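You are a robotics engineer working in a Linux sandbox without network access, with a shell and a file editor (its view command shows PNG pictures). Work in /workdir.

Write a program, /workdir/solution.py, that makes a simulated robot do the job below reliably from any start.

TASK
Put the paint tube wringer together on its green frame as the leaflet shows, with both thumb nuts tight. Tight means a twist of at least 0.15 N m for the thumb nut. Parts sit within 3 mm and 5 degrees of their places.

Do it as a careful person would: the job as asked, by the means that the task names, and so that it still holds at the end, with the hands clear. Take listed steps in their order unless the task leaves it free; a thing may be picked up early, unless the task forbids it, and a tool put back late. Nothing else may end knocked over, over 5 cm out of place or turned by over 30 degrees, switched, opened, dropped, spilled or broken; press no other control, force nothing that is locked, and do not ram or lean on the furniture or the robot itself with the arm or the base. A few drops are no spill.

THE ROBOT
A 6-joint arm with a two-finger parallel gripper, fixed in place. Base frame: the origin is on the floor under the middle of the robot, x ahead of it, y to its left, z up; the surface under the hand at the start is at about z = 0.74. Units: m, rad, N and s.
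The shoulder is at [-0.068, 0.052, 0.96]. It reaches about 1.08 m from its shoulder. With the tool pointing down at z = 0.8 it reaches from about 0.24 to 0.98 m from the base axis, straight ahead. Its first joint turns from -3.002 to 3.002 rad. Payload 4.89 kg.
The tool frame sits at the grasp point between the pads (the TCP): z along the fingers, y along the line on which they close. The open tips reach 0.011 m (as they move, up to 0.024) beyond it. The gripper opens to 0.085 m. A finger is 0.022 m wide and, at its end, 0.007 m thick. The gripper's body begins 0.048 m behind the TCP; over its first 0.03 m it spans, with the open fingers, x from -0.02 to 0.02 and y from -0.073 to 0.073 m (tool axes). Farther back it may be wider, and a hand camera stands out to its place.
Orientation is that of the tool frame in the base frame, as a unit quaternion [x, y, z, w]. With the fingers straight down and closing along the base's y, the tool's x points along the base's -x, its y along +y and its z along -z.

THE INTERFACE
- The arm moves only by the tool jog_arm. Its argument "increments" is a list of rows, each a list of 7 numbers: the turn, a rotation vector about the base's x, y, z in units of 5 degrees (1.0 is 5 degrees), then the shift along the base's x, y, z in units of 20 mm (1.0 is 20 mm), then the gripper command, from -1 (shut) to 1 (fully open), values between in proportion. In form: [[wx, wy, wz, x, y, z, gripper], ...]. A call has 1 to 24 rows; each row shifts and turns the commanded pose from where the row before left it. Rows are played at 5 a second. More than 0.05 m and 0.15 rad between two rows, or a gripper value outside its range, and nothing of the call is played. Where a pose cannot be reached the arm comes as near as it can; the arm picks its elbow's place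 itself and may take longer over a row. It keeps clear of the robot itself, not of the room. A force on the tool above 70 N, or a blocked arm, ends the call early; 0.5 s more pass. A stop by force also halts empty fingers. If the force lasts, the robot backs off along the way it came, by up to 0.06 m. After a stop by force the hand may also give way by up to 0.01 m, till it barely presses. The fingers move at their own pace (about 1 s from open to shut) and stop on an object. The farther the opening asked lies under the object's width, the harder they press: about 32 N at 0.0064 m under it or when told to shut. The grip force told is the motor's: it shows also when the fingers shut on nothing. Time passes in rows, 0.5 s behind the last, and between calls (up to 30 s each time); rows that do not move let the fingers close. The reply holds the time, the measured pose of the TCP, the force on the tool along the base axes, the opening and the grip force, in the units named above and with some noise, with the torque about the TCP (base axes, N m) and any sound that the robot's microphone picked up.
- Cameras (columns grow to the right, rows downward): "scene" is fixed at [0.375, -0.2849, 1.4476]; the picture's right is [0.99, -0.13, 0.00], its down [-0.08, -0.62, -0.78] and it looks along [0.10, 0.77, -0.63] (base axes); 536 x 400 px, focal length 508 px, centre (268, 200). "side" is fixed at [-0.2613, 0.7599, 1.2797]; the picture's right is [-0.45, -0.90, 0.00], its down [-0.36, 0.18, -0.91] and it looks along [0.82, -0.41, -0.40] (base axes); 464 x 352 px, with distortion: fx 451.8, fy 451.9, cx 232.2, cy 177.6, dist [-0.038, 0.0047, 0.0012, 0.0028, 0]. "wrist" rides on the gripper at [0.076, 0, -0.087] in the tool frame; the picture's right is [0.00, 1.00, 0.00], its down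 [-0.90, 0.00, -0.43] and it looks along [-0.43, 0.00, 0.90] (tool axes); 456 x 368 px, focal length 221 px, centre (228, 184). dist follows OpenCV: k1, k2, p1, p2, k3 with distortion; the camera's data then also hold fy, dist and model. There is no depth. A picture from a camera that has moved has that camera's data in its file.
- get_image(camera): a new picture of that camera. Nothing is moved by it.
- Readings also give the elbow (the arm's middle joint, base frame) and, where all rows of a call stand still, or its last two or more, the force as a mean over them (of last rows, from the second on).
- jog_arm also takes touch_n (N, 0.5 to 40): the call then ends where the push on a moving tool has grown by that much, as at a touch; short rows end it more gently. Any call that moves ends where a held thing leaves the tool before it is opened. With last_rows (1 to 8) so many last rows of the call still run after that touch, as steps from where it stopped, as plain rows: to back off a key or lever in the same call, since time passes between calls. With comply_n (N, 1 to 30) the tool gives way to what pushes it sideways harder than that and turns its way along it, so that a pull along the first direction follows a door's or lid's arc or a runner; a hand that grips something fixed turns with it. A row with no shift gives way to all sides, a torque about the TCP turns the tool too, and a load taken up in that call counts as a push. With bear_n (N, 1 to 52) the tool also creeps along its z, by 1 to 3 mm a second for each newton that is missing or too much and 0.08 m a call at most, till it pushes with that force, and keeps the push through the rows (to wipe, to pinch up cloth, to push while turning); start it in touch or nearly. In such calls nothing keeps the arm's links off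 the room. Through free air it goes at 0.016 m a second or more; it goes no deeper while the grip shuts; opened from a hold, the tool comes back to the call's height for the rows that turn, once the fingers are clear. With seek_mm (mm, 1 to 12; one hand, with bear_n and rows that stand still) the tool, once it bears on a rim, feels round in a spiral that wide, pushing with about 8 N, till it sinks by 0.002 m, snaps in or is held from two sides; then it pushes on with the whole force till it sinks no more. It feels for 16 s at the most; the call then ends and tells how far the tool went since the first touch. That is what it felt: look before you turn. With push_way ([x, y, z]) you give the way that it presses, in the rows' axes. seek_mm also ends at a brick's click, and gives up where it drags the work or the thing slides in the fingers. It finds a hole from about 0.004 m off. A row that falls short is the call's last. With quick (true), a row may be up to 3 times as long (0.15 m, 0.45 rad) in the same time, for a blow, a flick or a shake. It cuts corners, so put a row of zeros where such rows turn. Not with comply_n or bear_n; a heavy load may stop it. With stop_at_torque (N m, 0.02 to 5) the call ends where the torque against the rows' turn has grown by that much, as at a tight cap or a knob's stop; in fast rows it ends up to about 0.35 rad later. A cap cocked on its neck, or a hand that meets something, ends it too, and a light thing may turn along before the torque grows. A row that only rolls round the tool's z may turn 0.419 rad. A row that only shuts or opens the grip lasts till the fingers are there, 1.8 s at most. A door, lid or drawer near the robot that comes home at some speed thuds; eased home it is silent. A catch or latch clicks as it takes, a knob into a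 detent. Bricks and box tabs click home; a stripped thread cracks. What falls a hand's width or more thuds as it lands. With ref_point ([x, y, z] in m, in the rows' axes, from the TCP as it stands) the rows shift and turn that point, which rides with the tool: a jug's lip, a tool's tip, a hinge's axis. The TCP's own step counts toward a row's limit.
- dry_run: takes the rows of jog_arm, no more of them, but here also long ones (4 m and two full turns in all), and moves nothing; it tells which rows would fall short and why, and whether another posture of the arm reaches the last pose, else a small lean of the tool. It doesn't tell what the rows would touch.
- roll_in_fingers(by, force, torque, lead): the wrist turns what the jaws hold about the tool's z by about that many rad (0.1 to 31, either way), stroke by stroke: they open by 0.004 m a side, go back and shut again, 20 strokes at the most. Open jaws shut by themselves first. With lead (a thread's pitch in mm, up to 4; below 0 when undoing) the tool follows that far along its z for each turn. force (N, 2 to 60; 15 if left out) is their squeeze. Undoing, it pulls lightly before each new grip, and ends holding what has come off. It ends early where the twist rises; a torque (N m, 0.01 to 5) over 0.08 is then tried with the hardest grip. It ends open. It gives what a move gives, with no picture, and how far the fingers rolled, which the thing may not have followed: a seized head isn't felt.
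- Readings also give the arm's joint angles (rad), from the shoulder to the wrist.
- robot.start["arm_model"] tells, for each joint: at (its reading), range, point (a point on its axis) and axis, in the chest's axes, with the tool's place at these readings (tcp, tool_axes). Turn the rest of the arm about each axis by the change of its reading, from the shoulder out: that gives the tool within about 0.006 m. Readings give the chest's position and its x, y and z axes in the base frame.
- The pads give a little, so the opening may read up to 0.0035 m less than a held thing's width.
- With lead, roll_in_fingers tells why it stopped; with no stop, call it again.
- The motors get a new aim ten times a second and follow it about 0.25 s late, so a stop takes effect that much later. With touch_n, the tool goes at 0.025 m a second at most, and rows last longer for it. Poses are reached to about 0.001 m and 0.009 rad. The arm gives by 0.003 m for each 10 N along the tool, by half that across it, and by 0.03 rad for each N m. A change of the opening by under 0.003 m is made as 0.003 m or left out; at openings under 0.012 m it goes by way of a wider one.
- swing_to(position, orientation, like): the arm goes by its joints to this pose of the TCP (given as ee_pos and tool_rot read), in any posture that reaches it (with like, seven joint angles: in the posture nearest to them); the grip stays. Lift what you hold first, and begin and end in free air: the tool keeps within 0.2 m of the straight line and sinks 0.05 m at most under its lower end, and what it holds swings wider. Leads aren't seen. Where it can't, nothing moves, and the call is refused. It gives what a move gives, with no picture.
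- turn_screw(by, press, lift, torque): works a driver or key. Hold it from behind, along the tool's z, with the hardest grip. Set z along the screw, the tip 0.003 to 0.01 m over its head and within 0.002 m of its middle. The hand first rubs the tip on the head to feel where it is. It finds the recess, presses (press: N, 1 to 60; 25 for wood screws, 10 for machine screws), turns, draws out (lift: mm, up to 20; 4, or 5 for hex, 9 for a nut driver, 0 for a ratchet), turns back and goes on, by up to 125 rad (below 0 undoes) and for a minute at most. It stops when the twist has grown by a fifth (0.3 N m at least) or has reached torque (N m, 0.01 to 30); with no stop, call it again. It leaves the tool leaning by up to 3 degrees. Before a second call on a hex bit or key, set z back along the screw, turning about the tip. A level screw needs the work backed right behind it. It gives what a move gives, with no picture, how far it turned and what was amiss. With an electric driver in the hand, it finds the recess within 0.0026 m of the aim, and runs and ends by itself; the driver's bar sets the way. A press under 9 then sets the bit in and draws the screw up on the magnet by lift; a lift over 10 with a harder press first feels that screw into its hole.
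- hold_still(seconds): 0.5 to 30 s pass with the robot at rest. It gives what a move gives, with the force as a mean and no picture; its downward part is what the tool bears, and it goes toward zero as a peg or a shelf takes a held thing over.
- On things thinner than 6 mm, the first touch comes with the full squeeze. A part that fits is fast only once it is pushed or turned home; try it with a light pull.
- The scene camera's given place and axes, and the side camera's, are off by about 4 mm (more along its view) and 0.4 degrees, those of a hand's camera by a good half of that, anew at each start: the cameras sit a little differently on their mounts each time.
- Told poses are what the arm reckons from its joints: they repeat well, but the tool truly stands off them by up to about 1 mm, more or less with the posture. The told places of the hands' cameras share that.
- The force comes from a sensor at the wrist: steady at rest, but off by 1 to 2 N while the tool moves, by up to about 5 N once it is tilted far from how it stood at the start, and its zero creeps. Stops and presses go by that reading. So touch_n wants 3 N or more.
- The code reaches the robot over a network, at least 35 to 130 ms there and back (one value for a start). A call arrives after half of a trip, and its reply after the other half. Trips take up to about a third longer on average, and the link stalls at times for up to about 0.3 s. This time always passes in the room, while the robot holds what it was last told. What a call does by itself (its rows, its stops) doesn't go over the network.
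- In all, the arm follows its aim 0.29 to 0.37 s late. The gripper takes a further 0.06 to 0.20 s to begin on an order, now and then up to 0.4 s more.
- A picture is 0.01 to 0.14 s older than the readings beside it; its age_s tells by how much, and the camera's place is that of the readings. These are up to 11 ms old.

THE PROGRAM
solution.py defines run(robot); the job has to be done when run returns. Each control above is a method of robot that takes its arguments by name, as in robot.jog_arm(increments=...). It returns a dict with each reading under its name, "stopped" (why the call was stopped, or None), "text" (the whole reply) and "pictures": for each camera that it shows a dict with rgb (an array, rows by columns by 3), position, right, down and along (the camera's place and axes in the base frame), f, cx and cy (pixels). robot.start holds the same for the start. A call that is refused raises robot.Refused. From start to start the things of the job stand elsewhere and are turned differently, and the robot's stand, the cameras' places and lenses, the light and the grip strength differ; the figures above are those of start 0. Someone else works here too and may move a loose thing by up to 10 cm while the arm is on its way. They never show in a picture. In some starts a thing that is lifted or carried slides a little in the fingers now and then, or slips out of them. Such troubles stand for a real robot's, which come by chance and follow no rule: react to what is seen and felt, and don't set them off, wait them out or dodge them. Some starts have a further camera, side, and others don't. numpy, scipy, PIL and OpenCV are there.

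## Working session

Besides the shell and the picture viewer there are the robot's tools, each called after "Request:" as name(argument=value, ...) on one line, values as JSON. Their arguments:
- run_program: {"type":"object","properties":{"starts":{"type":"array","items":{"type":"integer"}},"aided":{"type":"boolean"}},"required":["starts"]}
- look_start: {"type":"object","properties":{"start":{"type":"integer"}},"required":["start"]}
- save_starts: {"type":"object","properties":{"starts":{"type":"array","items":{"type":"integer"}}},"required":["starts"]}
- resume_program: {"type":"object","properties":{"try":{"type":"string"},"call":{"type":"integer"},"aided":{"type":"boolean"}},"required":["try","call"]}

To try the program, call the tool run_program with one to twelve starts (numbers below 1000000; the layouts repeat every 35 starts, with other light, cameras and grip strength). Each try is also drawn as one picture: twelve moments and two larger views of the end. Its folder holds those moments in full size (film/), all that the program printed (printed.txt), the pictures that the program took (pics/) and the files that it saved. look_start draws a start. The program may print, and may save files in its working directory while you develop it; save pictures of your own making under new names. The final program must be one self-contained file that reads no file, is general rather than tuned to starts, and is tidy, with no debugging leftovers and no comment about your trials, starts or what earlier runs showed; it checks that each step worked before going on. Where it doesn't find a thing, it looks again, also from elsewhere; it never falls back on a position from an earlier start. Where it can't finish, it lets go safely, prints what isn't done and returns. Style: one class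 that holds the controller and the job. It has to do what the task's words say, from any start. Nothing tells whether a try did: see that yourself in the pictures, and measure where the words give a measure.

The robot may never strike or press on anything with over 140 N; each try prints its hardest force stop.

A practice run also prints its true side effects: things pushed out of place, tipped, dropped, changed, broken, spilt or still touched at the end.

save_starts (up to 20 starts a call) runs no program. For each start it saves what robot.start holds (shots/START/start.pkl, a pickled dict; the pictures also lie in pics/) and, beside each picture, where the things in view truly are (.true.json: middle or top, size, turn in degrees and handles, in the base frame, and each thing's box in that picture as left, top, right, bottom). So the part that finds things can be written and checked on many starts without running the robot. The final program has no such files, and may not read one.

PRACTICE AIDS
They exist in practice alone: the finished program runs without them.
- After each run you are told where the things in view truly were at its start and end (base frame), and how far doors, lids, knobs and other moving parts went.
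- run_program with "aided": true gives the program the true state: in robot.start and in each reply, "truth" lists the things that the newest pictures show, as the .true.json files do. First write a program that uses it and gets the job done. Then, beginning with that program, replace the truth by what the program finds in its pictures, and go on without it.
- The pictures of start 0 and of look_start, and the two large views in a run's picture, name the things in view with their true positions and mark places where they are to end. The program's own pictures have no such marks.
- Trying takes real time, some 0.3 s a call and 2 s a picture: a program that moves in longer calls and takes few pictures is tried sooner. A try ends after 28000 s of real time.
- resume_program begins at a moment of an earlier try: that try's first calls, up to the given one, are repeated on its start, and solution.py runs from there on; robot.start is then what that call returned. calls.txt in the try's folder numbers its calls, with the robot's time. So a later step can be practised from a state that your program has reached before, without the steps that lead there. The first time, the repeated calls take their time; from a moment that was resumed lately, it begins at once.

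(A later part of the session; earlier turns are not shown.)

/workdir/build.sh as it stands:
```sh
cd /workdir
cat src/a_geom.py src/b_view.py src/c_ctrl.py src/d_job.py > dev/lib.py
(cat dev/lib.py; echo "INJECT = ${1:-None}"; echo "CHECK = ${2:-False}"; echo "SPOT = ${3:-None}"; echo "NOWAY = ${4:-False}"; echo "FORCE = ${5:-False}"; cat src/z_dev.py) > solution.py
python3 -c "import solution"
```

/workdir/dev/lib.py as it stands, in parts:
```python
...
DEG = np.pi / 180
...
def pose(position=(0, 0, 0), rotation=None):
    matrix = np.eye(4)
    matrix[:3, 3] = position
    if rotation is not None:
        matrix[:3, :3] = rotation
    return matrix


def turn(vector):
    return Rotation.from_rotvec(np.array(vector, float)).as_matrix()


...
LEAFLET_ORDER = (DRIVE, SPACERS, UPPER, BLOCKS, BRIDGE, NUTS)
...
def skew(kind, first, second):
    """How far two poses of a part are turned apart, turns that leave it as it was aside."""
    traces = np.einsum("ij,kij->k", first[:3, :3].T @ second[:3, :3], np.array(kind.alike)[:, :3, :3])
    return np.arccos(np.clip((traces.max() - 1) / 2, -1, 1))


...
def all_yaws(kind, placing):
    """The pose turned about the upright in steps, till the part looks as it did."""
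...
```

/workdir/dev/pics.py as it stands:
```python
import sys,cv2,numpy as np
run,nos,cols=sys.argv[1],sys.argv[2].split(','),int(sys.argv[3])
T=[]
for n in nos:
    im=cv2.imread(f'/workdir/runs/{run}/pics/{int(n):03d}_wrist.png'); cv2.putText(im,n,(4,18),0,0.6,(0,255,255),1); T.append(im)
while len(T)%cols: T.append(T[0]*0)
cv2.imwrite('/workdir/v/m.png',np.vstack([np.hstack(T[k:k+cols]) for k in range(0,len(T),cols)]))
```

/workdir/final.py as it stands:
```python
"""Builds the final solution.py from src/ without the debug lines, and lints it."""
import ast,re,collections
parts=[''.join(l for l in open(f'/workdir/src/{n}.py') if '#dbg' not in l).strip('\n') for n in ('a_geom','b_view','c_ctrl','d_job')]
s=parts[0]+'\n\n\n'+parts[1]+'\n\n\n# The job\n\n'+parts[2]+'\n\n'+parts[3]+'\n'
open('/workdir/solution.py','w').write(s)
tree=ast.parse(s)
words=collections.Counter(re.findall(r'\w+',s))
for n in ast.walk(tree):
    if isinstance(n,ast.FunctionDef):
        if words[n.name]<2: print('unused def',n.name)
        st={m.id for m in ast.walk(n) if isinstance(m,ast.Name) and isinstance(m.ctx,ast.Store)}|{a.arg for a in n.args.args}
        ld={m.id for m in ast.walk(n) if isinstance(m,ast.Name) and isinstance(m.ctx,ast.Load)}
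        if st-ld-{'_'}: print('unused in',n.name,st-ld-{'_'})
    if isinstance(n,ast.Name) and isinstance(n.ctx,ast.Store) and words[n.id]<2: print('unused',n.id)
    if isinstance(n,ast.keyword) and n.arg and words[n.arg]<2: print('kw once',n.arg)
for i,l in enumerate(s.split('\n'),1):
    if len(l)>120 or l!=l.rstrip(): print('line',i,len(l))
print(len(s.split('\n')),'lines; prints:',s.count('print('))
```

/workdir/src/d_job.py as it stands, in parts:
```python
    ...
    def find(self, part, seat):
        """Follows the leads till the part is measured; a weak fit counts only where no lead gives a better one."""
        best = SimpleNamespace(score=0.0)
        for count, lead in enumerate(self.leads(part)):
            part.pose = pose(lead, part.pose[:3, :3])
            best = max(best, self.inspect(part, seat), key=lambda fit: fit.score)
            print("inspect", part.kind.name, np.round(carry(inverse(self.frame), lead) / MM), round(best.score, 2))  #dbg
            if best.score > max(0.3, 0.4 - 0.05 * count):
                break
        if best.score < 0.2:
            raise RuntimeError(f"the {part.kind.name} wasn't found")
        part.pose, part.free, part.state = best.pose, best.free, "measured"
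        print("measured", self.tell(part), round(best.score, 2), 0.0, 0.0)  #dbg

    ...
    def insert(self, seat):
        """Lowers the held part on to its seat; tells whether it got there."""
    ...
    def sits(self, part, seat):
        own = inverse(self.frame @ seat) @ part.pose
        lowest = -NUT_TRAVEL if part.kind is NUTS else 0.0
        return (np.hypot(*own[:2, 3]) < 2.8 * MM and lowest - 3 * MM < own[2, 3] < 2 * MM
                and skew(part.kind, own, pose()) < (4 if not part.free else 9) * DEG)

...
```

```bash
cd /workdir; python3 - <<'E'
import glob,re,collections
res=collections.defaultdict(list)
for f in sorted(glob.glob('runs/0[23]*/notes.txt')):
    if int(f[5:8])<24: continue
    L=open(f).read().split('\n')
    for i,l in enumerate(L):
        m=re.match(r'\[(\d+)\]    on seat ([\d.]+)',l)
        if m and 'on seat' not in L[i+1]:
            sc=[float(m.group(2))]
            k=i-1
            while 'on seat' in L[k]: sc.append(float(L[k].split()[-1])); k-=1
            nxt=next((x for x in L[i:] if ' measured ' in x and 'err' in x),'')
            mm=re.match(r'\[(\d+)\] measured ([a-z ]+) \[([^\]]+)\].*err \[([^\]]+)\]',nxt)
            if not mm: continue
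            p=[float(v) for v in mm.group(3).split()]; e=[float(v) for v in mm.group(4).split()]
            name=mm.group(2)
            seats={'drive roller':[(1,0,42)],'upper roller':[(0,0,70)],'brass spacer':[(-45,0,56),(45,0,56)],'pressure block':[(-45,0,85),(45,0,85)],'bridge plate':[(0,0,97)],'thumb nut':[(-45,-18,114),(45,18,114)]}[name]
            d=min(sum((a-b)**2 for a,b in zip(p,s))**.5 for s in seats)
            good=max(map(abs,e))<4
            res[name,'on' if d<4.5 and good else 'off' if good else '?'].append((max(sc),f[5:-10],m.group(1),round(d)))
for k in sorted(res):
    v=sorted(res[k])
    print(k,len(v),[x[0] for x in v][:14] if k[1]=='on' else [x[0] for x in v][-14:])
    if k[1]!='on': print('     ',v[-3:])
E
```

```text
('brass spacer', '?') 1 [0.0]
      [(0.0, '028_start170', '160', 432)]
('brass spacer', 'off') 6 [0.0, 0.0, 0.0, 0.0, 0.0, 0.0]
      [(0.0, '027_start155', '617', 58), (0.0, '027_start155', '634', 55), (0.0, '027_start155', '650', 62)]
('brass spacer', 'on') 25 [0.42, 0.43, 0.45, 0.46, 0.46, 0.47, 0.48, 0.49, 0.49, 0.5, 0.5, 0.5, 0.51, 0.53]
('bridge plate', 'on') 28 [0.46, 0.61, 0.61, 0.61, 0.61, 0.62, 0.62, 0.62, 0.62, 0.63, 0.64, 0.64, 0.65, 0.65]
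('drive roller', 'off') 3 [0.0, 0.21, 0.24]
      [(0.0, '028_start154', '220', 119), (0.21, '027_start120', '420', 9), (0.24, '027_start155', '552', 17)]
('drive roller', 'on') 7 [0.41, 0.43, 0.44, 0.54, 0.64, 0.65, 0.66]
('pressure block', '?') 9 [0.0, 0.0, 0.0, 0.0, 0.0, 0.0, 0.02, 0.04, 0.36]
      [(0.02, '032_start1032', '1159', 65), (0.04, '032_start1021', '1432', 82), (0.36, '032_start1021', '207', 65)]
('pressure block', 'off') 1 [0.0]
      [(0.0, '028_start147', '350', 232)]
('pressure block', 'on') 7 [0.28, 0.31, 0.4, 0.41, 0.48, 0.48, 0.51]
('thumb nut', 'on') 88 [0.51, 0.53, 0.53, 0.54, 0.54, 0.55, 0.55, 0.55, 0.56, 0.56, 0.56, 0.57, 0.57, 0.57]
('upper roller', '?') 5 [0.2, 0.25, 0.3, 0.33, 0.37]
      [(0.3, '032_start1032', '1232', 4), (0.33, '032_start1021', '1677', 87), (0.37, '032_start1032', '1253', 4)]
('upper roller', 'off') 1 [0.23]
      [(0.23, '025_start120', '459', 167)]
('upper roller', 'on') 9 [0.37, 0.47, 0.48, 0.49, 0.53, 0.53, 0.55, 0.58, 0.61]
```

```bash
cd /workdir; python3 - <<'E'
s=open('src/d_job.py').read()
s=s.replace('''            if best.score > max(0.3, 0.4 - 0.05 * count):
                break
''','''            if best.score > max(0.3, 0.4 - 0.05 * count) or (best.score > 0.28 and self.sits(best, seat)):
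                break
''')
open('src/d_job.py','w').write(s)
E
sh build.sh None False None False True; python3 - <<'E'
import sys; sys.path.insert(0,'/workdir/dev')
from lib import *
for kind in LEAFLET_ORDER:
    print(kind.name,[round(skew(kind,pose(rotation=turn(np.array(v)*DEG)),pose())/DEG,1) for v in ((0,0,45),(45,0,0),(0,0,180),(0,3,0),(180,0,0),(0,180,0))],[len(all_yaws(kind,a)) for a in kind.attitudes])
E
```

```text
drive roller [np.float64(45.0), np.float64(0.0), np.float64(180.0), np.float64(3.0), np.float64(0.0), np.float64(180.0)] [30]
brass spacer [np.float64(45.0), np.float64(45.0), np.float64(0.0), np.float64(3.0), np.float64(0.0), np.float64(0.0)] [15, 15, 15]
upper roller [np.float64(45.0), np.float64(0.0), np.float64(0.0), np.float64(3.0), np.float64(0.0), np.float64(0.0)] [15]
pressure block [np.float64(45.0), np.float64(45.0), np.float64(0.0), np.float64(3.0), np.float64(0.0), np.float64(0.0)] [15, 15, 15]
bridge plate [np.float64(45.0), np.float64(45.0), np.float64(0.0), np.float64(3.0), np.float64(180.0), np.float64(180.0)] [15, 30, 15, 30]
thumb nut [np.float64(0.0), np.float64(45.0), np.float64(0.0), np.float64(3.0), np.float64(180.0), np.float64(180.0)] [1, 30, 30, 1]
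```

Request:
run_program(starts=[1032,1021], aided=true)

```text
start 1032: the program ran to its end; ended at 1309 s after 393 calls; force stops 0; side effects: none; picture: runs/033_start1032/film.png
truly, at the start (base frame, m): drive roller middle [0.675, 0.216, 0.757], turned -173.0 degrees; upper roller middle [0.844, 0.532, 0.753], turned 62.0 degrees; brass spacer middle [0.6, 0.5, 0.746], turned -113.0 degrees; pressure block middle [0.679, 0.393, 0.747], turned -41.0 degrees; brass spacer middle [0.665, 0.708, 0.746], turned 172.0 degrees; pressure block middle [0.724, 0.326, 0.747], turned 92.0 degrees; bridge plate middle [0.547, 0.399, 0.745], turned 148.0 degrees; thumb nut middle [0.509, 0.635, 0.748], turned -154.0 degrees; thumb nut middle [0.582, 0.567, 0.748], turned -159.0 degrees; roller rest middle [0.849, 0.368, 0.753], turned -45.0 degrees
truly, at the end (base frame, m): drive roller middle [0.727, 0.503, 0.782], turned -45.0 degrees; upper roller middle [0.714, 0.517, 0.81], turned -45.0 degrees; brass spacer middle [0.683, 0.548, 0.796], turned -45.0 degrees; pressure block middle [0.683, 0.548, 0.825], turned -45.0 degrees; brass spacer middle [0.746, 0.484, 0.796], turned 135.0 degrees; pressure block middle [0.746, 0.485, 0.825], turned 135.0 degrees; bridge plate middle [0.715, 0.516, 0.838], turned 135.0 degrees; thumb nut middle [0.759, 0.497, 0.851], turned 162.0 degrees; thumb nut middle [0.67, 0.535, 0.851], turned 168.0 degrees; roller rest middle [0.849, 0.368, 0.753], turned -45.0 degrees; leaflet middle [0.952, 0.689, 0.873], turned -44.0 degrees

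start 1021: the program ran to its end; ended at 1427 s after 434 calls; force stops 0; side effects: none; picture: runs/033_start1021/film.png
truly, at the start (base frame, m): drive roller middle [0.655, 0.352, 0.757], turned 12.0 degrees; upper roller middle [0.756, 0.618, 0.753], turned -82.0 degrees; brass spacer middle [0.42, 0.754, 0.746], turned 131.0 degrees; pressure block middle [0.395, 0.8, 0.747], turned 166.0 degrees; brass spacer middle [0.36, 0.577, 0.746], turned 7.0 degrees; pressure block middle [0.499, 0.541, 0.747], turned -166.0 degrees; bridge plate middle [0.509, 0.398, 0.745], turned 124.0 degrees; thumb nut middle [0.485, 0.674, 0.748], turned 30.0 degrees; thumb nut middle [0.549, 0.739, 0.748], turned 102.0 degrees; roller rest middle [0.742, 0.474, 0.753], turned -45.0 degrees
truly, at the end (base frame, m): drive roller middle [0.621, 0.61, 0.782], turned -45.0 degrees; upper roller middle [0.608, 0.622, 0.81], turned 135.0 degrees; brass spacer middle [0.576, 0.655, 0.796], turned 135.0 degrees; pressure block middle [0.64, 0.591, 0.825], turned 135.0 degrees; brass spacer middle [0.64, 0.591, 0.796], turned -45.0 degrees; pressure block middle [0.576, 0.655, 0.825], turned 135.0 degrees; bridge plate middle [0.608, 0.622, 0.838], turned -45.0 degrees; thumb nut middle [0.563, 0.642, 0.851], turned 3.0 degrees; thumb nut middle [0.652, 0.603, 0.851], turned 50.0 degrees; roller rest middle [0.742, 0.474, 0.753], turned -45.0 degrees; leaflet middle [0.861, 0.79, 0.873], turned -41.0 degrees
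```

```bash
cd /workdir; for r in 033_start1032 033_start1021; do grep -E "forced|on seat|measured|clear|roll |lost|drag|Not done|set down" runs/$r/notes.txt | cut -c1-150 | awk '{ if ($2=="on") printf "%s ", $4; else print }' | head -70; echo; done
```

```text
[34] measured drive roller [ 195.8 -225.6   15.9] x[-0.62 -0.78  0.07] z[0.04 0.05 1.  ] measured  | err [ 0.2  0.1 -0.1] yaw 0 tilt 10 vs 3,3 0.52 0.
[64] forced drive roller True
0.63 [73] measured drive roller [ 1.2 -0.2 41.9] x[1. 0. 0.] z[0. 0. 1.] measured  | err [ 0.1 -0.2 -0.3] yaw 0 tilt 7 vs 0,0 0.63 0.0 0.0
[82] lost brass spacer [-60.8 -58.7   6. ] x[0.71 0.71 0.  ] z[0. 0. 1.] lost  | err [  9.5 -24.3  -3.2] yaw 18 tilt 90 vs 0,0
[104] measured brass spacer [-84.5 -48.7   9. ] x[ 0.  0. -1.] z[0.53 0.85 0.  ] measured  | err [-0.  -0.4 -0.2] yaw 30 tilt 90 vs -89,89 0.62 0.0 0.
[113] set down 0.1
[123] measured brass spacer [-191.4 -155.1    5.3] x[-0.96 -0.29 -0.  ] z[-0.  0. -1.] measured  | err [ 0.1  0.2 -0.9] yaw 0 tilt 180 vs 0,180 0.72 0
[140] forced brass spacer True
0.64 [148] measured brass spacer [-44.5   0.3  55.1] x[1.   0.02 0.  ] z[ 0. -0. -1.] measured  | err [-0.2 -0.1 -1.1] yaw 1 tilt 180 vs 0,179 0.69 0.0 0.0
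[166] forced brass spacer False
0.64 [174] measured brass spacer [44.7  0.4 55.2] x[-1.   -0.01 -0.  ] z[-0.  0.  1.] measured  | err [-0.1  0.7 -1.1] yaw 0 tilt 0 vs 0,0 0.67 0.0 0.0
[182] measured upper roller [ 80.5 102.9  13.4] x[-0.3   0.96  0.  ] z[0. 0. 1.] measured  | err [-0.2 -0.2  0.2] yaw 0 tilt 0 vs 0,0 0.65 0.0 0.0
[198] forced upper roller True
0.64 [206] measured upper roller [-0.6  0.5 69.9] x[1. 0. 0.] z[0. 0. 1.] measured  | err [-0.  -0.  -0.3] yaw 0 tilt 8 vs 0,0 0.64 0.0 0.0
[222] forced pressure block True
0.52 [230] measured pressure block [-45.4   0.1  83.8] x[ 1.    0.02 -0.  ] z[ 0. -0. -1.] measured  | err [-0.9  0.4 -1.4] yaw 1 tilt 0 vs 0,179 0.54 0.0 
[247] forced pressure block True
0.43 [255] measured pressure block [44.8  0.1 84.8] x[1.   0.01 0.  ] z[0. 0. 1.] measured  | err [-0.3 -0.5 -0.5] yaw 0 tilt 0 vs 0,0 0.43 0.0 0.0
[276] forced bridge plate True
0.78 [284] measured bridge plate [ 0.5  0.4 97.3] x[1. 0. 0.] z[0. 0. 1.] measured  | err [-0.3  0.1 -0.9] yaw 0 tilt 0 vs 0,0 0.78 0.0 0.0
[301] forced thumb nut True
0.7 0.52 0.29 [309] measured thumb nut [-45.1 -18.1 116.3] x[-0.17  0.98  0.  ] z[0. 0. 1.] measured  | err [-0.6  0.3 -0.9] yaw 37 tilt 0 vs 0,0 0.74 0.0 0.0
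[314] roll 18.326 7 2.7 None
[315] roll 15.708 6 5.8 None
[317] roll 3.927 4 4.6 the twist at the wrist rose to the torque asked for
[319] forced thumb nut True
0.25 0.33 0.62 [327] measured thumb nut [-45.2 -18.4 109.8] x[-0.56 -0.83 -0.  ] z[-0. -0.  1.] measured  | err [-0.9  0.1 -1.4] yaw 22 tilt 0 vs 0,0 0.67 0.0 0.0
[336] roll 0.0 2 -3.0 the twist at the wrist rose to the torque asked for
[354] forced thumb nut True
0.59 0.56 0.31 [362] measured thumb nut [ 44.9  18.  116.1] x[ 0.01 -1.   -0.  ] z[ 0. -0.  1.] measured  | err [-0.5  0.1 -1.1] yaw 33 tilt 0 vs 0,0 0.68 0.0 0.0
[367] roll 18.326 7 4.2 None
[368] roll 15.708 6 6.9 None
[370] roll 3.927 4 4.7 the twist at the wrist rose to the torque asked for
[372] forced thumb nut True
0.23 0.35 0.61 [380] measured thumb nut [ 44.8  17.7 110.7] x[ 0.71  0.71 -0.  ] z[0. 0. 1.] measured  | err [-0.8 -0.1 -0.5] yaw 18 tilt 0 vs 0,0 0.61 0.0 0.0
[390] roll 0.0 2 -1.6 the twist at the wrist rose to the torque asked for

[34] measured drive roller [ 215.9 -171.9   15.5] x[0.55 0.83 0.07] z[-0.04 -0.06  1.  ] measured  | err [ 0.3 -0.2  0.1] yaw 0 tilt 12 vs 3,3 0.53 0.
[51] forced drive roller True
0.64 [59] measured drive roller [ 1.4  0.6 41.7] x[ 1. -0.  0.] z[0. 0. 1.] measured  | err [ 0.3 -0.5  0.1] yaw 0 tilt 11 vs 0,0 0.64 0.0 0.0
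[67] lost brass spacer [-225.8  -42.5    6. ] x[0.71 0.71 0.  ] z[0. 0. 1.] lost  | err [-0.9 -1.6  0.4] yaw -42 tilt 0 vs 0,0
[82] measured brass spacer [-220.4  -36.4    5.3] x[0.78 0.63 0.  ] z[0. 0. 1.] measured  | err [-0.8 -0.1 -0.3] yaw 0 tilt 0 vs 0,0 0.7 0.0 0.0
[99] forced brass spacer True
0.63 [107] measured brass spacer [-45.9   0.   54.9] x[ 1.    0.02 -0.  ] z[-0. -0. -1.] measured  | err [-0.8 -0.  -0.7] yaw 0 tilt 1 vs 0,179 0.68 0.0 0.
[116] lost brass spacer [-41.  -95.4   6. ] x[0.71 0.71 0.  ] z[0. 0. 1.] lost  | err [42.   1.2  0.4] yaw 14 tilt 0 vs 0,0
[138] measured brass spacer [ -69.6 -126.5    5.9] x[-0.86 -0.51  0.  ] z[0. 0. 1.] measured  | err [-0.2 -0.5  0.3] yaw 0 tilt 0 vs 0,0 0.68 0.0 0.0
[155] forced brass spacer False
0.7 [163] measured brass spacer [44.9  0.1 55.9] x[ 1.   -0.01  0.  ] z[0. 0. 1.] measured  | err [-0.7 -0.2  0.4] yaw 0 tilt 1 vs 0,0 0.7 0.0 0.0
[171] measured upper roller [107.6 101.8  13.1] x[-0.79  0.61  0.  ] z[0. 0. 1.] measured  | err [-0.4  0.1  0.5] yaw 0 tilt 0 vs 0,0 0.54 0.0 0.0
[195] forced upper roller True
0.52 [203] measured upper roller [ 0.6  0.1 69.8] x[1. 0. 0.] z[0. 0. 1.] measured  | err [0.1 0.1 0.2] yaw 0 tilt 8 vs 0,0 0.52 0.0 0.0
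[219] forced pressure block True
0.53 [227] measured pressure block [-45.6   0.1  83.7] x[-1.   -0.02 -0.  ] z[-0.  0. -1.] measured  | err [-0.6 -0.1 -0.9] yaw 0 tilt 1 vs 0,179 0.57 0.0 
[243] forced pressure block True
0.36 [251] measured pressure block [44.7  0.3 84.6] x[1.   0.03 0.  ] z[0. 0. 1.] measured  | err [-0.6  0.1  0.1] yaw 1 tilt 1 vs 0,0 0.36 0.0 0.0
[260] lost bridge plate [  62.1 -156.8    5. ] x[0.71 0.71 0.  ] z[0. 0. 1.] lost  | err [ 4.3 23.8  0.4] yaw 7 tilt 0 vs 0,0
[296] measured bridge plate [  76.  -177.5    4.5] x[-0.61  0.79  0.  ] z[-0. -0.  1.] measured  | err [-0.5 -0.6 -0.1] yaw 0 tilt 0 vs 0,0 0.87 0.0 0
[312] forced bridge plate True
0.73 [320] measured bridge plate [ 0.7  0.  97. ] x[1. 0. 0.] z[0. 0. 1.] measured  | err [ 0.1 -0.  -0.6] yaw 0 tilt 0 vs 0,0 0.73 0.0 0.0
[338] forced thumb nut True
0.64 0.58 0.32 [346] measured thumb nut [-45.1 -18.1 115.8] x[-0.96 -0.28 -0.  ] z[-0. -0.  1.] measured  | err [-0.  -0.3 -0.8] yaw 28 tilt 0 vs 0,0 0.7 0.0 0.0
[355] roll 18.326 7 2.5 None
[356] roll 15.708 6 4.6 None
[357] roll 3.927 4 4.5 the twist at the wrist rose to the torque asked for
[359] forced thumb nut True
0.23 0.33 0.65 [367] measured thumb nut [-44.9 -18.7 110.6] x[0.71 0.71 0.  ] z[0. 0. 1.] measured  | err [-0.4 -0.9  0.1] yaw -5 tilt 0 vs 0,0 0.65 0.0 0.0
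[377] roll 3.683 5 -1.3 the twist at the wrist rose to the torque asked for
[400] forced thumb nut True
0.65 0.57 0.3 [408] measured thumb nut [ 45.   18.1 115.8] x[-0.25  0.97 -0.  ] z[-0.  0.  1.] measured  | err [ 0.2  0.4 -0.8] yaw -18 tilt 0 vs 0,0 0.71 0.0 0.0
[413] roll 18.326 7 3.6 None
[414] roll 15.708 6 6.9 None
[416] roll 3.927 4 2.7 the twist at the wrist rose to the torque asked for
[418] forced thumb nut True
0.24 0.38 0.58 [426] measured thumb nut [ 45.1  17.6 110.7] x[ 0.71  0.71 -0.  ] z[0. 0. 1.] measured  | err [-0.1  0.   0.2] yaw 40 tilt 0 vs 0,0 0.58 0.0 0.0
[431] roll 0.0 2 -1.4 the twist at the wrist rose to the torque asked for
```

```bash
cd /workdir; rm -rf old/src_v4; cp -r src old/src_v4; python3 final.py | grep -v "kw once"; python3 -c "import solution"; grep -c "dbg" solution.py; grep -n -E "truth|open\(|pickle" solution.py | head; md5sum solution.py
```

```text
unused in search {'score'}
unused def __init__
1584 lines; prints: 3
0
9acad64ecb2db407db784c23aeb7bfe2  solution.py
```

Request:
run_program(starts=[1039,1040,1041,1042,1043,1044,1045,1046,1047,1048,1049,1051])

```text
start 1039: the program ran to its end; ended at 823 s after 230 calls; force stops 0; side effects: none; picture: runs/034_start1039/film.png
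truly, at the start (base frame, m): drive roller middle [0.068, -0.74, 0.757], turned -39.0 degrees; upper roller middle [0.348, -0.531, 0.763], turned 118.0 degrees; brass spacer middle [0.532, -0.566, 0.746], turned -26.0 degrees; pressure block middle [0.457, -0.403, 0.747], turned 11.0 degrees; brass spacer middle [0.589, -0.614, 0.746], turned 128.0 degrees; pressure block middle [0.261, -0.669, 0.747], turned 50.0 degrees; bridge plate middle [0.322, -0.558, 0.745], turned -155.0 degrees; thumb nut middle [0.4, -0.396, 0.748], turned -130.0 degrees; thumb nut middle [0.454, -0.767, 0.748], turned -41.0 degrees; teal colour block middle [0.633, -0.307, 0.748], turned -129.0 degrees
truly, at the end (base frame, m): drive roller middle [0.398, -0.692, 0.782], turned -135.0 degrees; upper roller middle [0.41, -0.678, 0.81], turned 45.0 degrees; brass spacer middle [0.442, -0.647, 0.796], turned 45.0 degrees; pressure block middle [0.378, -0.711, 0.825], turned 45.0 degrees; brass spacer middle [0.379, -0.711, 0.796], turned -135.0 degrees; pressure block middle [0.442, -0.647, 0.825], turned 45.0 degrees; bridge plate middle [0.41, -0.679, 0.838], turned 45.0 degrees; thumb nut middle [0.391, -0.723, 0.851], turned -176.0 degrees; thumb nut middle [0.429, -0.634, 0.851], turned 32.0 degrees; roller rest middle [0.262, -0.813, 0.753], turned -135.0 degrees; leaflet middle [0.591, -0.878, 0.873], turned -129.0 degrees

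start 1040: the program ran to its end; ended at 837 s after 248 calls; force stops 0; side effects: none; picture: runs/034_start1040/film.png
truly, at the start (base frame, m): drive roller middle [0.651, 0.252, 0.757], turned -169.0 degrees; upper roller middle [0.841, 0.436, 0.753], turned -156.0 degrees; brass spacer middle [0.413, 0.452, 0.746], turned 30.0 degrees; pressure block middle [0.326, 0.537, 0.747], turned -5.0 degrees; brass spacer middle [0.536, 0.729, 0.746], turned -81.0 degrees; pressure block middle [0.681, 0.588, 0.747], turned -86.0 degrees; bridge plate middle [0.509, 0.306, 0.745], turned -18.0 degrees; thumb nut middle [0.486, 0.598, 0.748], turned -159.0 degrees; thumb nut middle [0.487, 0.803, 0.748], turned 133.0 degrees
truly, at the end (base frame, m): drive roller middle [0.585, 0.503, 0.782], turned -45.0 degrees; upper roller middle [0.573, 0.515, 0.81], turned 135.0 degrees; brass spacer middle [0.541, 0.548, 0.796], turned -45.0 degrees; pressure block middle [0.604, 0.485, 0.825], turned -45.0 degrees; brass spacer middle [0.605, 0.485, 0.796], turned -45.0 degrees; pressure block middle [0.541, 0.548, 0.825], turned -45.0 degrees; bridge plate middle [0.572, 0.516, 0.838], turned -45.0 degrees; thumb nut middle [0.528, 0.535, 0.851], turned -148.0 degrees; thumb nut middle [0.617, 0.497, 0.851], turned 86.0 degrees; roller rest middle [0.707, 0.368, 0.753], turned -45.0 degrees; leaflet middle [0.74, 0.754, 0.873], turned -47.0 degrees

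start 1041: the program ran to its end; ended at 979 s after 277 calls; force stops 0; side effects: none; picture: runs/034_start1041/film.png
truly, at the start (base frame, m): drive roller middle [0.749, -0.512, 0.757], turned 111.0 degrees; upper roller middle [0.485, -0.586, 0.763], turned -66.0 degrees; brass spacer middle [0.765, -0.389, 0.746], turned 120.0 degrees; pressure block middle [0.656, -0.38, 0.747], turned -32.0 degrees; brass spacer middle [0.633, -0.276, 0.746], turned -142.0 degrees; pressure block middle [0.755, -0.283, 0.747], turned -43.0 degrees; bridge plate middle [0.473, -0.536, 0.745], turned -104.0 degrees; thumb nut middle [0.706, -0.714, 0.748], turned 159.0 degrees; thumb nut middle [0.394, -0.523, 0.748], turned -99.0 degrees; knurled knob middle [0.505, -0.01, 0.748], turned -90.0 degrees; wheel disc middle [0.66, 0.07, 0.773], turned -90.0 degrees; three-armed pointer middle [0.511, 0.155, 0.747], turned 90.0 degrees; teal colour block middle [0.515, -0.12, 0.748], turned -84.0 degrees; red colour block middle [0.6, -0.12, 0.748], turned -84.0 degrees; green colour block middle [0.515, 0.26, 0.748], turned -97.0 degrees; purple colour block middle [0.6, 0.26, 0.748], turned -87.0 degrees
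truly, at the end (base frame, m): drive roller middle [0.62, -0.558, 0.782], turned -90.0 degrees; upper roller middle [0.62, -0.539, 0.81], turned -90.0 degrees; brass spacer middle [0.62, -0.495, 0.796], turned 90.0 degrees; pressure block middle [0.62, -0.495, 0.825], turned 90.0 degrees; brass spacer middle [0.62, -0.585, 0.796], turned -90.0 degrees; pressure block middle [0.62, -0.585, 0.825], turned -90.0 degrees; bridge plate middle [0.62, -0.54, 0.838], turned -90.0 degrees; thumb nut middle [0.638, -0.585, 0.851], turned 146.0 degrees; thumb nut middle [0.602, -0.495, 0.851], turned -109.0 degrees; roller rest middle [0.61, -0.74, 0.753], turned -90.0 degrees; leaflet middle [0.912, -0.49, 0.873], turned -89.0 degrees

start 1042: the program ran to its end; ended at 1072 s after 343 calls; force stops 0; side effects: none; picture: runs/034_start1042/film.png
truly, at the start (base frame, m): drive roller middle [0.486, 0.477, 0.757], turned -27.0 degrees; upper roller middle [0.736, 0.372, 0.754], turned -31.0 degrees; brass spacer middle [0.484, 0.667, 0.746], turned -121.0 degrees; pressure block middle [0.682, 0.724, 0.747], turned -139.0 degrees; brass spacer middle [0.799, 0.546, 0.746], turned 178.0 degrees; pressure block middle [0.755, 0.511, 0.747], turned -3.0 degrees; bridge plate middle [0.651, 0.377, 0.745], turned 142.0 degrees; thumb nut middle [0.657, 0.529, 0.748], turned 104.0 degrees; thumb nut middle [0.606, 0.734, 0.748], turned 160.0 degrees
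truly, at the end (base frame, m): drive roller middle [0.692, 0.61, 0.782], turned -45.0 degrees; upper roller middle [0.678, 0.623, 0.81], turned -45.0 degrees; brass spacer middle [0.647, 0.654, 0.796], turned -45.0 degrees; pressure block middle [0.647, 0.654, 0.825], turned 135.0 degrees; pressure block middle [0.71, 0.591, 0.825], turned -45.0 degrees; bridge plate middle [0.679, 0.622, 0.838], turned 135.0 degrees; thumb nut middle [0.723, 0.603, 0.851], turned 73.0 degrees; thumb nut middle [0.634, 0.641, 0.851], turned 158.0 degrees; leaflet middle [0.85, 0.835, 0.873], turned -44.0 degrees; roller rest middle [0.824, 0.395, 0.753], turned -68.0 degrees

start 1043: the program ran to its end; ended at 1235 s after 378 calls; force stops 0; side effects: none; picture: runs/034_start1043/film.png
truly, at the start (base frame, m): drive roller middle [0.813, 0.304, 0.757], turned 24.0 degrees; upper roller middle [0.562, 0.432, 0.753], turned 140.0 degrees; brass spacer middle [0.498, 0.707, 0.746], turned -116.0 degrees; pressure block middle [0.444, 0.691, 0.747], turned 145.0 degrees; brass spacer middle [0.495, 0.831, 0.746], turned 108.0 degrees; pressure block middle [0.31, 0.738, 0.747], turned 67.0 degrees; bridge plate middle [0.589, 0.355, 0.745], turned -41.0 degrees; thumb nut middle [0.712, 0.552, 0.748], turned 8.0 degrees; thumb nut middle [0.813, 0.511, 0.748], turned -8.0 degrees; teal colour block middle [0.237, 0.774, 0.748], turned -39.0 degrees; knurled knob middle [0.152, 0.845, 0.748], turned -45.0 degrees
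truly, at the end (base frame, m): drive roller middle [0.62, 0.54, 0.782], turned -45.0 degrees; upper roller middle [0.608, 0.552, 0.81], turned 135.0 degrees; brass spacer middle [0.576, 0.584, 0.796], turned 135.0 degrees; pressure block middle [0.577, 0.583, 0.825], turned 135.0 degrees; brass spacer middle [0.64, 0.52, 0.796], turned 135.0 degrees; pressure block middle [0.64, 0.52, 0.825], turned 135.0 degrees; bridge plate middle [0.608, 0.552, 0.838], turned -45.0 degrees; thumb nut middle [0.564, 0.571, 0.851], turned -48.0 degrees; thumb nut middle [0.653, 0.532, 0.851], turned -36.0 degrees; roller rest middle [0.742, 0.403, 0.753], turned -45.0 degrees; leaflet middle [0.831, 0.719, 0.873], turned -43.0 degrees

start 1044: the program ran to its end; ended at 834 s after 240 calls; force stops 0; side effects: none; picture: runs/034_start1044/film.png
truly, at the start (base frame, m): drive roller middle [0.751, 0.42, 0.757], turned 46.0 degrees; upper roller middle [0.713, 0.593, 0.753], turned -163.0 degrees; brass spacer middle [0.346, 0.446, 0.746], turned 130.0 degrees; pressure block middle [0.48, 0.46, 0.747], turned 80.0 degrees; brass spacer middle [0.507, 0.529, 0.746], turned -21.0 degrees; pressure block middle [0.855, 0.439, 0.747], turned -35.0 degrees; bridge plate middle [0.597, 0.373, 0.745], turned 118.0 degrees; thumb nut middle [0.567, 0.629, 0.748], turned 26.0 degrees; thumb nut middle [0.596, 0.564, 0.748], turned -52.0 degrees; teal colour block middle [0.308, 0.704, 0.748], turned -39.0 degrees; knurled knob middle [0.223, 0.774, 0.748], turned -45.0 degrees; red colour block middle [0.368, 0.764, 0.748], turned -39.0 degrees
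truly, at the end (base frame, m): drive roller middle [0.692, 0.468, 0.782], turned -45.0 degrees; upper roller middle [0.679, 0.481, 0.81], turned 135.0 degrees; brass spacer middle [0.711, 0.449, 0.796], turned 135.0 degrees; pressure block middle [0.647, 0.513, 0.825], turned 135.0 degrees; brass spacer middle [0.647, 0.512, 0.796], turned -45.0 degrees; bridge plate middle [0.678, 0.481, 0.838], turned -45.0 degrees; thumb nut middle [0.723, 0.462, 0.851], turned -16.0 degrees; thumb nut middle [0.634, 0.5, 0.851], turned -34.0 degrees; roller rest middle [0.813, 0.332, 0.753], turned -45.0 degrees; leaflet middle [0.923, 0.678, 0.873], turned -45.0 degrees

start 1045: the program ran to its end; ended at 1048 s after 306 calls; force stops 0; side effects: none; picture: runs/034_start1045/film.png
truly, at the start (base frame, m): drive roller middle [0.998, 0.039, 0.757], turned 114.0 degrees; upper roller middle [0.815, -0.072, 0.763], turned 128.0 degrees; brass spacer middle [0.827, 0.077, 0.746], turned -138.0 degrees; pressure block middle [0.726, 0.104, 0.747], turned -100.0 degrees; brass spacer middle [0.884, -0.149, 0.746], turned -179.0 degrees; pressure block middle [0.995, -0.125, 0.747], turned 168.0 degrees; bridge plate middle [0.79, -0.109, 0.745], turned -93.0 degrees; thumb nut middle [0.897, 0.126, 0.748], turned -152.0 degrees; thumb nut middle [0.777, 0.128, 0.748], turned 87.0 degrees
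truly, at the end (base frame, m): drive roller middle [0.92, -0.057, 0.782], turned -90.0 degrees; upper roller middle [0.92, -0.039, 0.81], turned 90.0 degrees; brass spacer middle [0.92, 0.005, 0.796], turned -90.0 degrees; pressure block middle [0.92, -0.085, 0.825], turned -90.0 degrees; brass spacer middle [0.92, -0.085, 0.796], turned -90.0 degrees; pressure block middle [0.92, 0.005, 0.825], turned -90.0 degrees; bridge plate middle [0.92, -0.04, 0.838], turned -90.0 degrees; thumb nut middle [0.902, 0.005, 0.851], turned 176.0 degrees; thumb nut middle [0.938, -0.085, 0.851], turned 57.0 degrees; roller rest middle [0.91, -0.24, 0.753], turned -90.0 degrees; leaflet middle [1.201, 0.029, 0.873], turned -95.0 degrees

start 1046: the program ran to its end; ended at 1074 s after 310 calls; force stops 0; side effects: none; picture: runs/034_start1046/film.png
truly, at the start (base frame, m): drive roller middle [0.734, 0.395, 0.757], turned 38.0 degrees; upper roller middle [0.617, 0.539, 0.756], turned -122.0 degrees; brass spacer middle [0.485, 0.658, 0.746], turned 152.0 degrees; pressure block middle [0.388, 0.296, 0.747], turned 161.0 degrees; brass spacer middle [0.339, 0.521, 0.746], turned 116.0 degrees; pressure block middle [0.464, 0.604, 0.747], turned 114.0 degrees; bridge plate middle [0.624, 0.256, 0.745], turned -127.0 degrees; thumb nut middle [0.47, 0.545, 0.748], turned 149.0 degrees; thumb nut middle [0.457, 0.436, 0.748], turned 119.0 degrees; roller rest middle [0.778, 0.297, 0.753], turned -45.0 degrees
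truly, at the end (base frame, m): drive roller middle [0.657, 0.433, 0.782], turned -45.0 degrees; upper roller middle [0.644, 0.446, 0.81], turned 135.0 degrees; brass spacer middle [0.611, 0.478, 0.796], turned 135.0 degrees; pressure block middle [0.675, 0.414, 0.825], turned 135.0 degrees; brass spacer middle [0.675, 0.414, 0.796], turned 135.0 degrees; pressure block middle [0.611, 0.478, 0.825], turned 135.0 degrees; bridge plate middle [0.644, 0.446, 0.838], turned 135.0 degrees; thumb nut middle [0.688, 0.427, 0.851], turned 103.0 degrees; thumb nut middle [0.599, 0.465, 0.851], turned 90.0 degrees; roller rest middle [0.778, 0.297, 0.753], turned -45.0 degrees; leaflet middle [0.821, 0.664, 0.873], turned -52.0 degrees

start 1047: the program ran to its end; ended at 820 s after 240 calls; force stops 0; side effects: none; picture: runs/034_start1047/film.png
truly, at the start (base frame, m): drive roller middle [0.785, -0.342, 0.764], turned -124.0 degrees; upper roller middle [0.879, -0.414, 0.757], turned -53.0 degrees; brass spacer middle [0.873, 0.094, 0.746], turned -1.0 degrees; pressure block middle [0.908, 0.0, 0.747], turned 64.0 degrees; brass spacer middle [0.942, -0.124, 0.746], turned 103.0 degrees; pressure block middle [0.753, -0.069, 0.747], turned 7.0 degrees; bridge plate middle [0.776, 0.043, 0.745], turned -79.0 degrees; thumb nut middle [0.879, 0.154, 0.748], turned -130.0 degrees; thumb nut middle [0.944, -0.231, 0.748], turned -81.0 degrees; knurled knob middle [0.755, 0.39, 0.748], turned -90.0 degrees; teal colour block middle [0.765, 0.28, 0.748], turned -84.0 degrees
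truly, at the end (base frame, m): drive roller middle [0.87, -0.159, 0.782], turned -90.0 degrees; upper roller middle [0.87, -0.141, 0.81], turned -90.0 degrees; brass spacer middle [0.87, -0.186, 0.796], turned 90.0 degrees; pressure block middle [0.87, -0.095, 0.825], turned 90.0 degrees; brass spacer middle [0.87, -0.095, 0.796], turned 90.0 degrees; pressure block middle [0.87, -0.185, 0.825], turned 90.0 degrees; bridge plate middle [0.87, -0.14, 0.838], turned -90.0 degrees; thumb nut middle [0.888, -0.185, 0.851], turned 170.0 degrees; thumb nut middle [0.852, -0.095, 0.851], turned -32.0 degrees; roller rest middle [0.824, -0.347, 0.753], turned -124.0 degrees; leaflet middle [1.139, -0.114, 0.873], turned -86.0 degrees

start 1048: the program ran to its end; ended at 1156 s after 342 calls; force stops 0; side effects: none; picture: runs/034_start1048/film.png
truly, at the start (base frame, m): drive roller middle [0.751, 0.261, 0.757], turned 120.0 degrees; upper roller middle [0.765, 0.484, 0.753], turned -176.0 degrees; brass spacer middle [0.715, 0.45, 0.746], turned 150.0 degrees; pressure block middle [0.642, 0.429, 0.747], turned 135.0 degrees; brass spacer middle [0.513, 0.767, 0.746], turned -3.0 degrees; pressure block middle [0.79, 0.664, 0.747], turned 24.0 degrees; bridge plate middle [0.525, 0.543, 0.745], turned 7.0 degrees; thumb nut middle [0.532, 0.685, 0.748], turned -165.0 degrees; thumb nut middle [0.577, 0.394, 0.748], turned -159.0 degrees
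truly, at the end (base frame, m): drive roller middle [0.726, 0.575, 0.782], turned -45.0 degrees; upper roller middle [0.713, 0.588, 0.81], turned 135.0 degrees; brass spacer middle [0.682, 0.619, 0.796], turned 135.0 degrees; pressure block middle [0.745, 0.556, 0.825], turned 135.0 degrees; brass spacer middle [0.746, 0.555, 0.796], turned -45.0 degrees; pressure block middle [0.682, 0.619, 0.825], turned 135.0 degrees; bridge plate middle [0.714, 0.587, 0.838], turned -45.0 degrees; thumb nut middle [0.669, 0.606, 0.851], turned -169.0 degrees; thumb nut middle [0.758, 0.568, 0.851], turned 172.0 degrees; roller rest middle [0.848, 0.439, 0.753], turned -45.0 degrees; leaflet middle [0.869, 0.841, 0.873], turned -42.0 degrees

start 1049: the program ran to its end; ended at 1063 s after 303 calls; force stops 0; side effects: none; picture: runs/034_start1049/film.png
truly, at the start (base frame, m): drive roller middle [0.709, -0.28, 0.757], turned -112.0 degrees; upper roller middle [0.732, -0.129, 0.753], turned -86.0 degrees; brass spacer middle [0.692, -0.176, 0.746], turned 57.0 degrees; pressure block middle [0.747, 0.229, 0.747], turned 58.0 degrees; brass spacer middle [0.881, 0.199, 0.746], turned -172.0 degrees; pressure block middle [0.99, -0.107, 0.747], turned 122.0 degrees; bridge plate middle [0.701, 0.03, 0.745], turned -160.0 degrees; thumb nut middle [0.838, 0.094, 0.748], turned 167.0 degrees; thumb nut middle [0.963, -0.01, 0.748], turned 115.0 degrees
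truly, at the end (base frame, m): drive roller middle [0.87, -0.058, 0.782], turned -90.0 degrees; upper roller middle [0.87, -0.04, 0.81], turned -90.0 degrees; brass spacer middle [0.87, -0.085, 0.796], turned 90.0 degrees; pressure block middle [0.87, -0.085, 0.825], turned 90.0 degrees; brass spacer middle [0.87, 0.005, 0.796], turned 90.0 degrees; pressure block middle [0.87, 0.005, 0.825], turned 90.0 degrees; bridge plate middle [0.87, -0.04, 0.838], turned 90.0 degrees; thumb nut middle [0.852, 0.005, 0.851], turned 148.0 degrees; thumb nut middle [0.888, -0.085, 0.851], turned -158.0 degrees; roller rest middle [0.86, -0.24, 0.753], turned -90.0 degrees; leaflet middle [1.162, -0.077, 0.873], turned -86.0 degrees

start 1051: the program ran to its end; ended at 848 s after 239 calls; force stops 0; side effects: none; picture: runs/034_start1051/film.png
truly, at the start (base frame, m): drive roller middle [0.716, 0.297, 0.757], turned -149.0 degrees; upper roller middle [0.498, 0.403, 0.753], turned 156.0 degrees; brass spacer middle [0.539, 0.651, 0.746], turned -36.0 degrees; pressure block middle [0.476, 0.79, 0.747], turned 111.0 degrees; brass spacer middle [0.493, 0.602, 0.746], turned -64.0 degrees; pressure block middle [0.441, 0.625, 0.747], turned 154.0 degrees; bridge plate middle [0.526, 0.494, 0.745], turned 137.0 degrees; thumb nut middle [0.425, 0.572, 0.748], turned -114.0 degrees; thumb nut middle [0.325, 0.626, 0.748], turned -27.0 degrees
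truly, at the end (base frame, m): drive roller middle [0.655, 0.574, 0.782], turned -45.0 degrees; upper roller middle [0.644, 0.587, 0.81], turned 135.0 degrees; brass spacer middle [0.612, 0.618, 0.796], turned -45.0 degrees; pressure block middle [0.676, 0.555, 0.825], turned 135.0 degrees; brass spacer middle [0.675, 0.555, 0.796], turned -44.0 degrees; pressure block middle [0.612, 0.619, 0.825], turned 135.0 degrees; bridge plate middle [0.644, 0.587, 0.838], turned 135.0 degrees; thumb nut middle [0.599, 0.606, 0.851], turned -153.0 degrees; thumb nut middle [0.688, 0.568, 0.851], turned -83.0 degrees; leaflet middle [0.735, 0.797, 0.873], turned -31.0 degrees; roller rest middle [0.778, 0.438, 0.753], turned -45.0 degrees
```

```bash
cd /workdir; wc -c runs/034_*/printed.txt | head -13; for s in 1042 1044; do ls runs/034_start$s/pics | grep wrist.png | cut -c1-3 | tr '\n' ' '; echo; done; for s in runs/034_*; do echo -n "$s "; grep -c roll_in $s/calls.txt; done; grep -n roll_in runs/034_start1042/calls.txt | cut -c1-200
```

```text
0 runs/034_start1039/printed.txt
0 runs/034_start1040/printed.txt
0 runs/034_start1041/printed.txt
0 runs/034_start1042/printed.txt
0 runs/034_start1043/printed.txt
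0 runs/034_start1044/printed.txt
0 runs/034_start1045/printed.txt
0 runs/034_start1046/printed.txt
0 runs/034_start1047/printed.txt
0 runs/034_start1048/printed.txt
0 runs/034_start1049/printed.txt
0 runs/034_start1051/printed.txt
0 total
000 004 007 009 012 014 017 019 022 024 027 029 032 034 037 039 042 044 047 055 059 066 069 077 079 092 094 102 105 117 119 121 124 127 130 132 134 136 139 146 148 159 162 174 176 178 180 183 190 192 203 205 213 220 230 233 242 244 246 249 251 253 255 257 259 261 263 266 268 271 273 275 277 280 287 289 291 293 296 303 310 315 318 325 329 334 345 347 355 362 367 382 
000 004 006 009 011 014 016 019 022 024 027 029 032 034 037 039 042 044 047 055 058 065 068 076 078 085 088 096 098 105 107 109 112 114 117 124 127 137 139 147 149 155 157 165 168 179 181 190 192 198 200 207 215 221 238 240 247 254 264 275 
runs/034_start1039 6
runs/034_start1040 6
runs/034_start1041 6
runs/034_start1042 6
runs/034_start1043 6
runs/034_start1044 6
runs/034_start1045 6
runs/034_start1046 7
runs/034_start1047 6
runs/034_start1048 6
runs/034_start1049 6
runs/034_start1051 6
304:304 763.4 s roll_in_fingers
305:305 825.0 s roll_in_fingers
306:306 860.5 s roll_in_fingers
338:338 970.1 s roll_in_fingers
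339:339 1031.6 s roll_in_fingers
340:340 1067.1 s roll_in_fingers
```

View /workdir/runs/034_start1042/film.png

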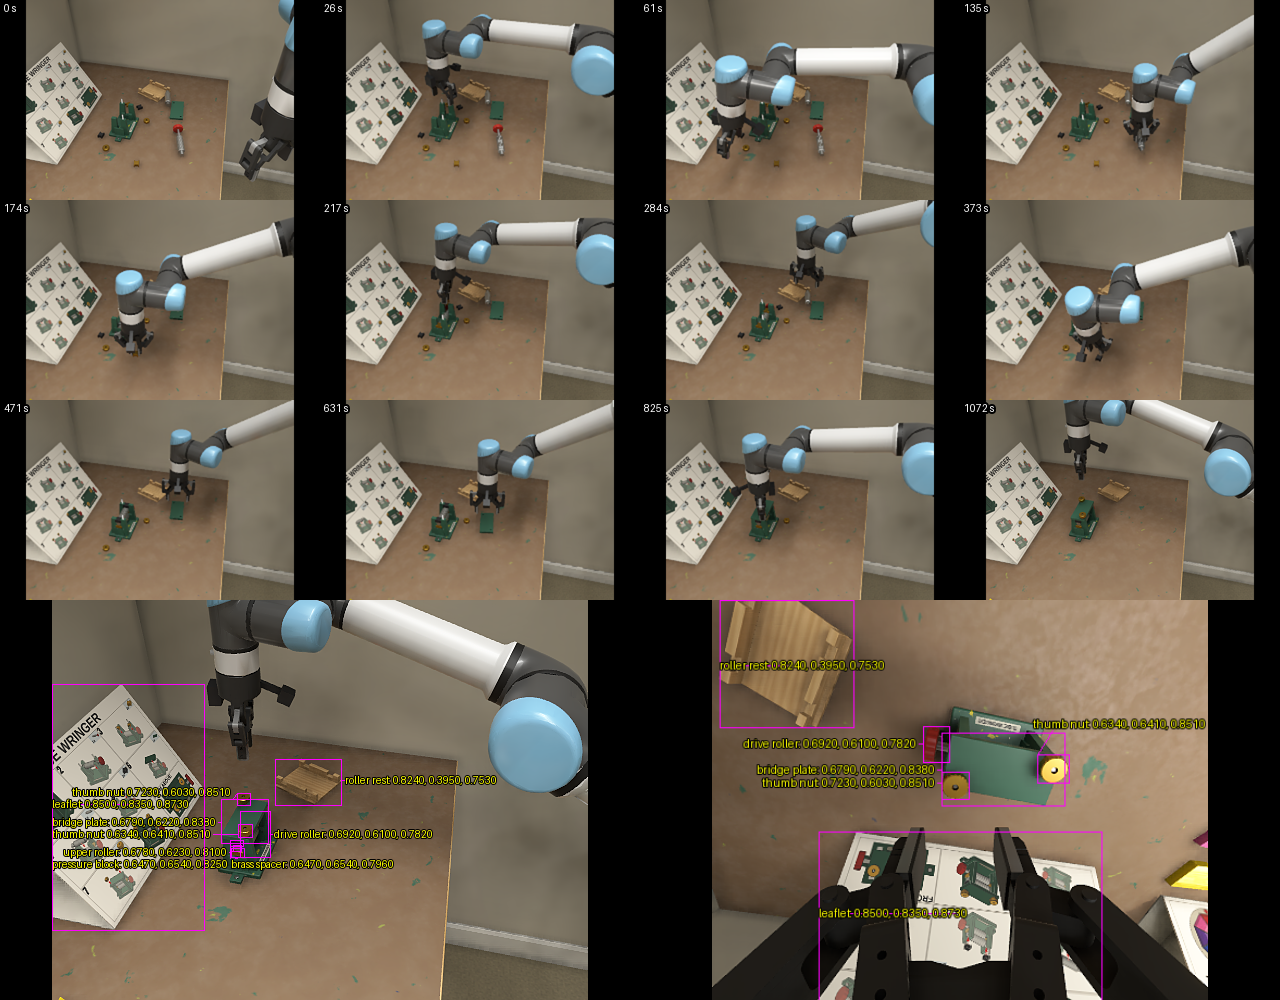

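```bash
cd /workdir/dev; python3 pics.py 034_start1042 117,119,121,124 4; cp ../v/m.png ../v/m1.png; python3 pics.py 034_start1044 155,168,179,190 4; python3 -c "
import cv2,numpy as np
a=cv2.imread('/workdir/v/m1.png');b=cv2.imread('/workdir/v/m.png');cv2.imwrite('/workdir/v/m.png',cv2.resize(np.vstack([a,b]),None,fx=0.8,fy=0.8,interpolation=cv2.INTER_AREA))"
```

```text
(no output)
```

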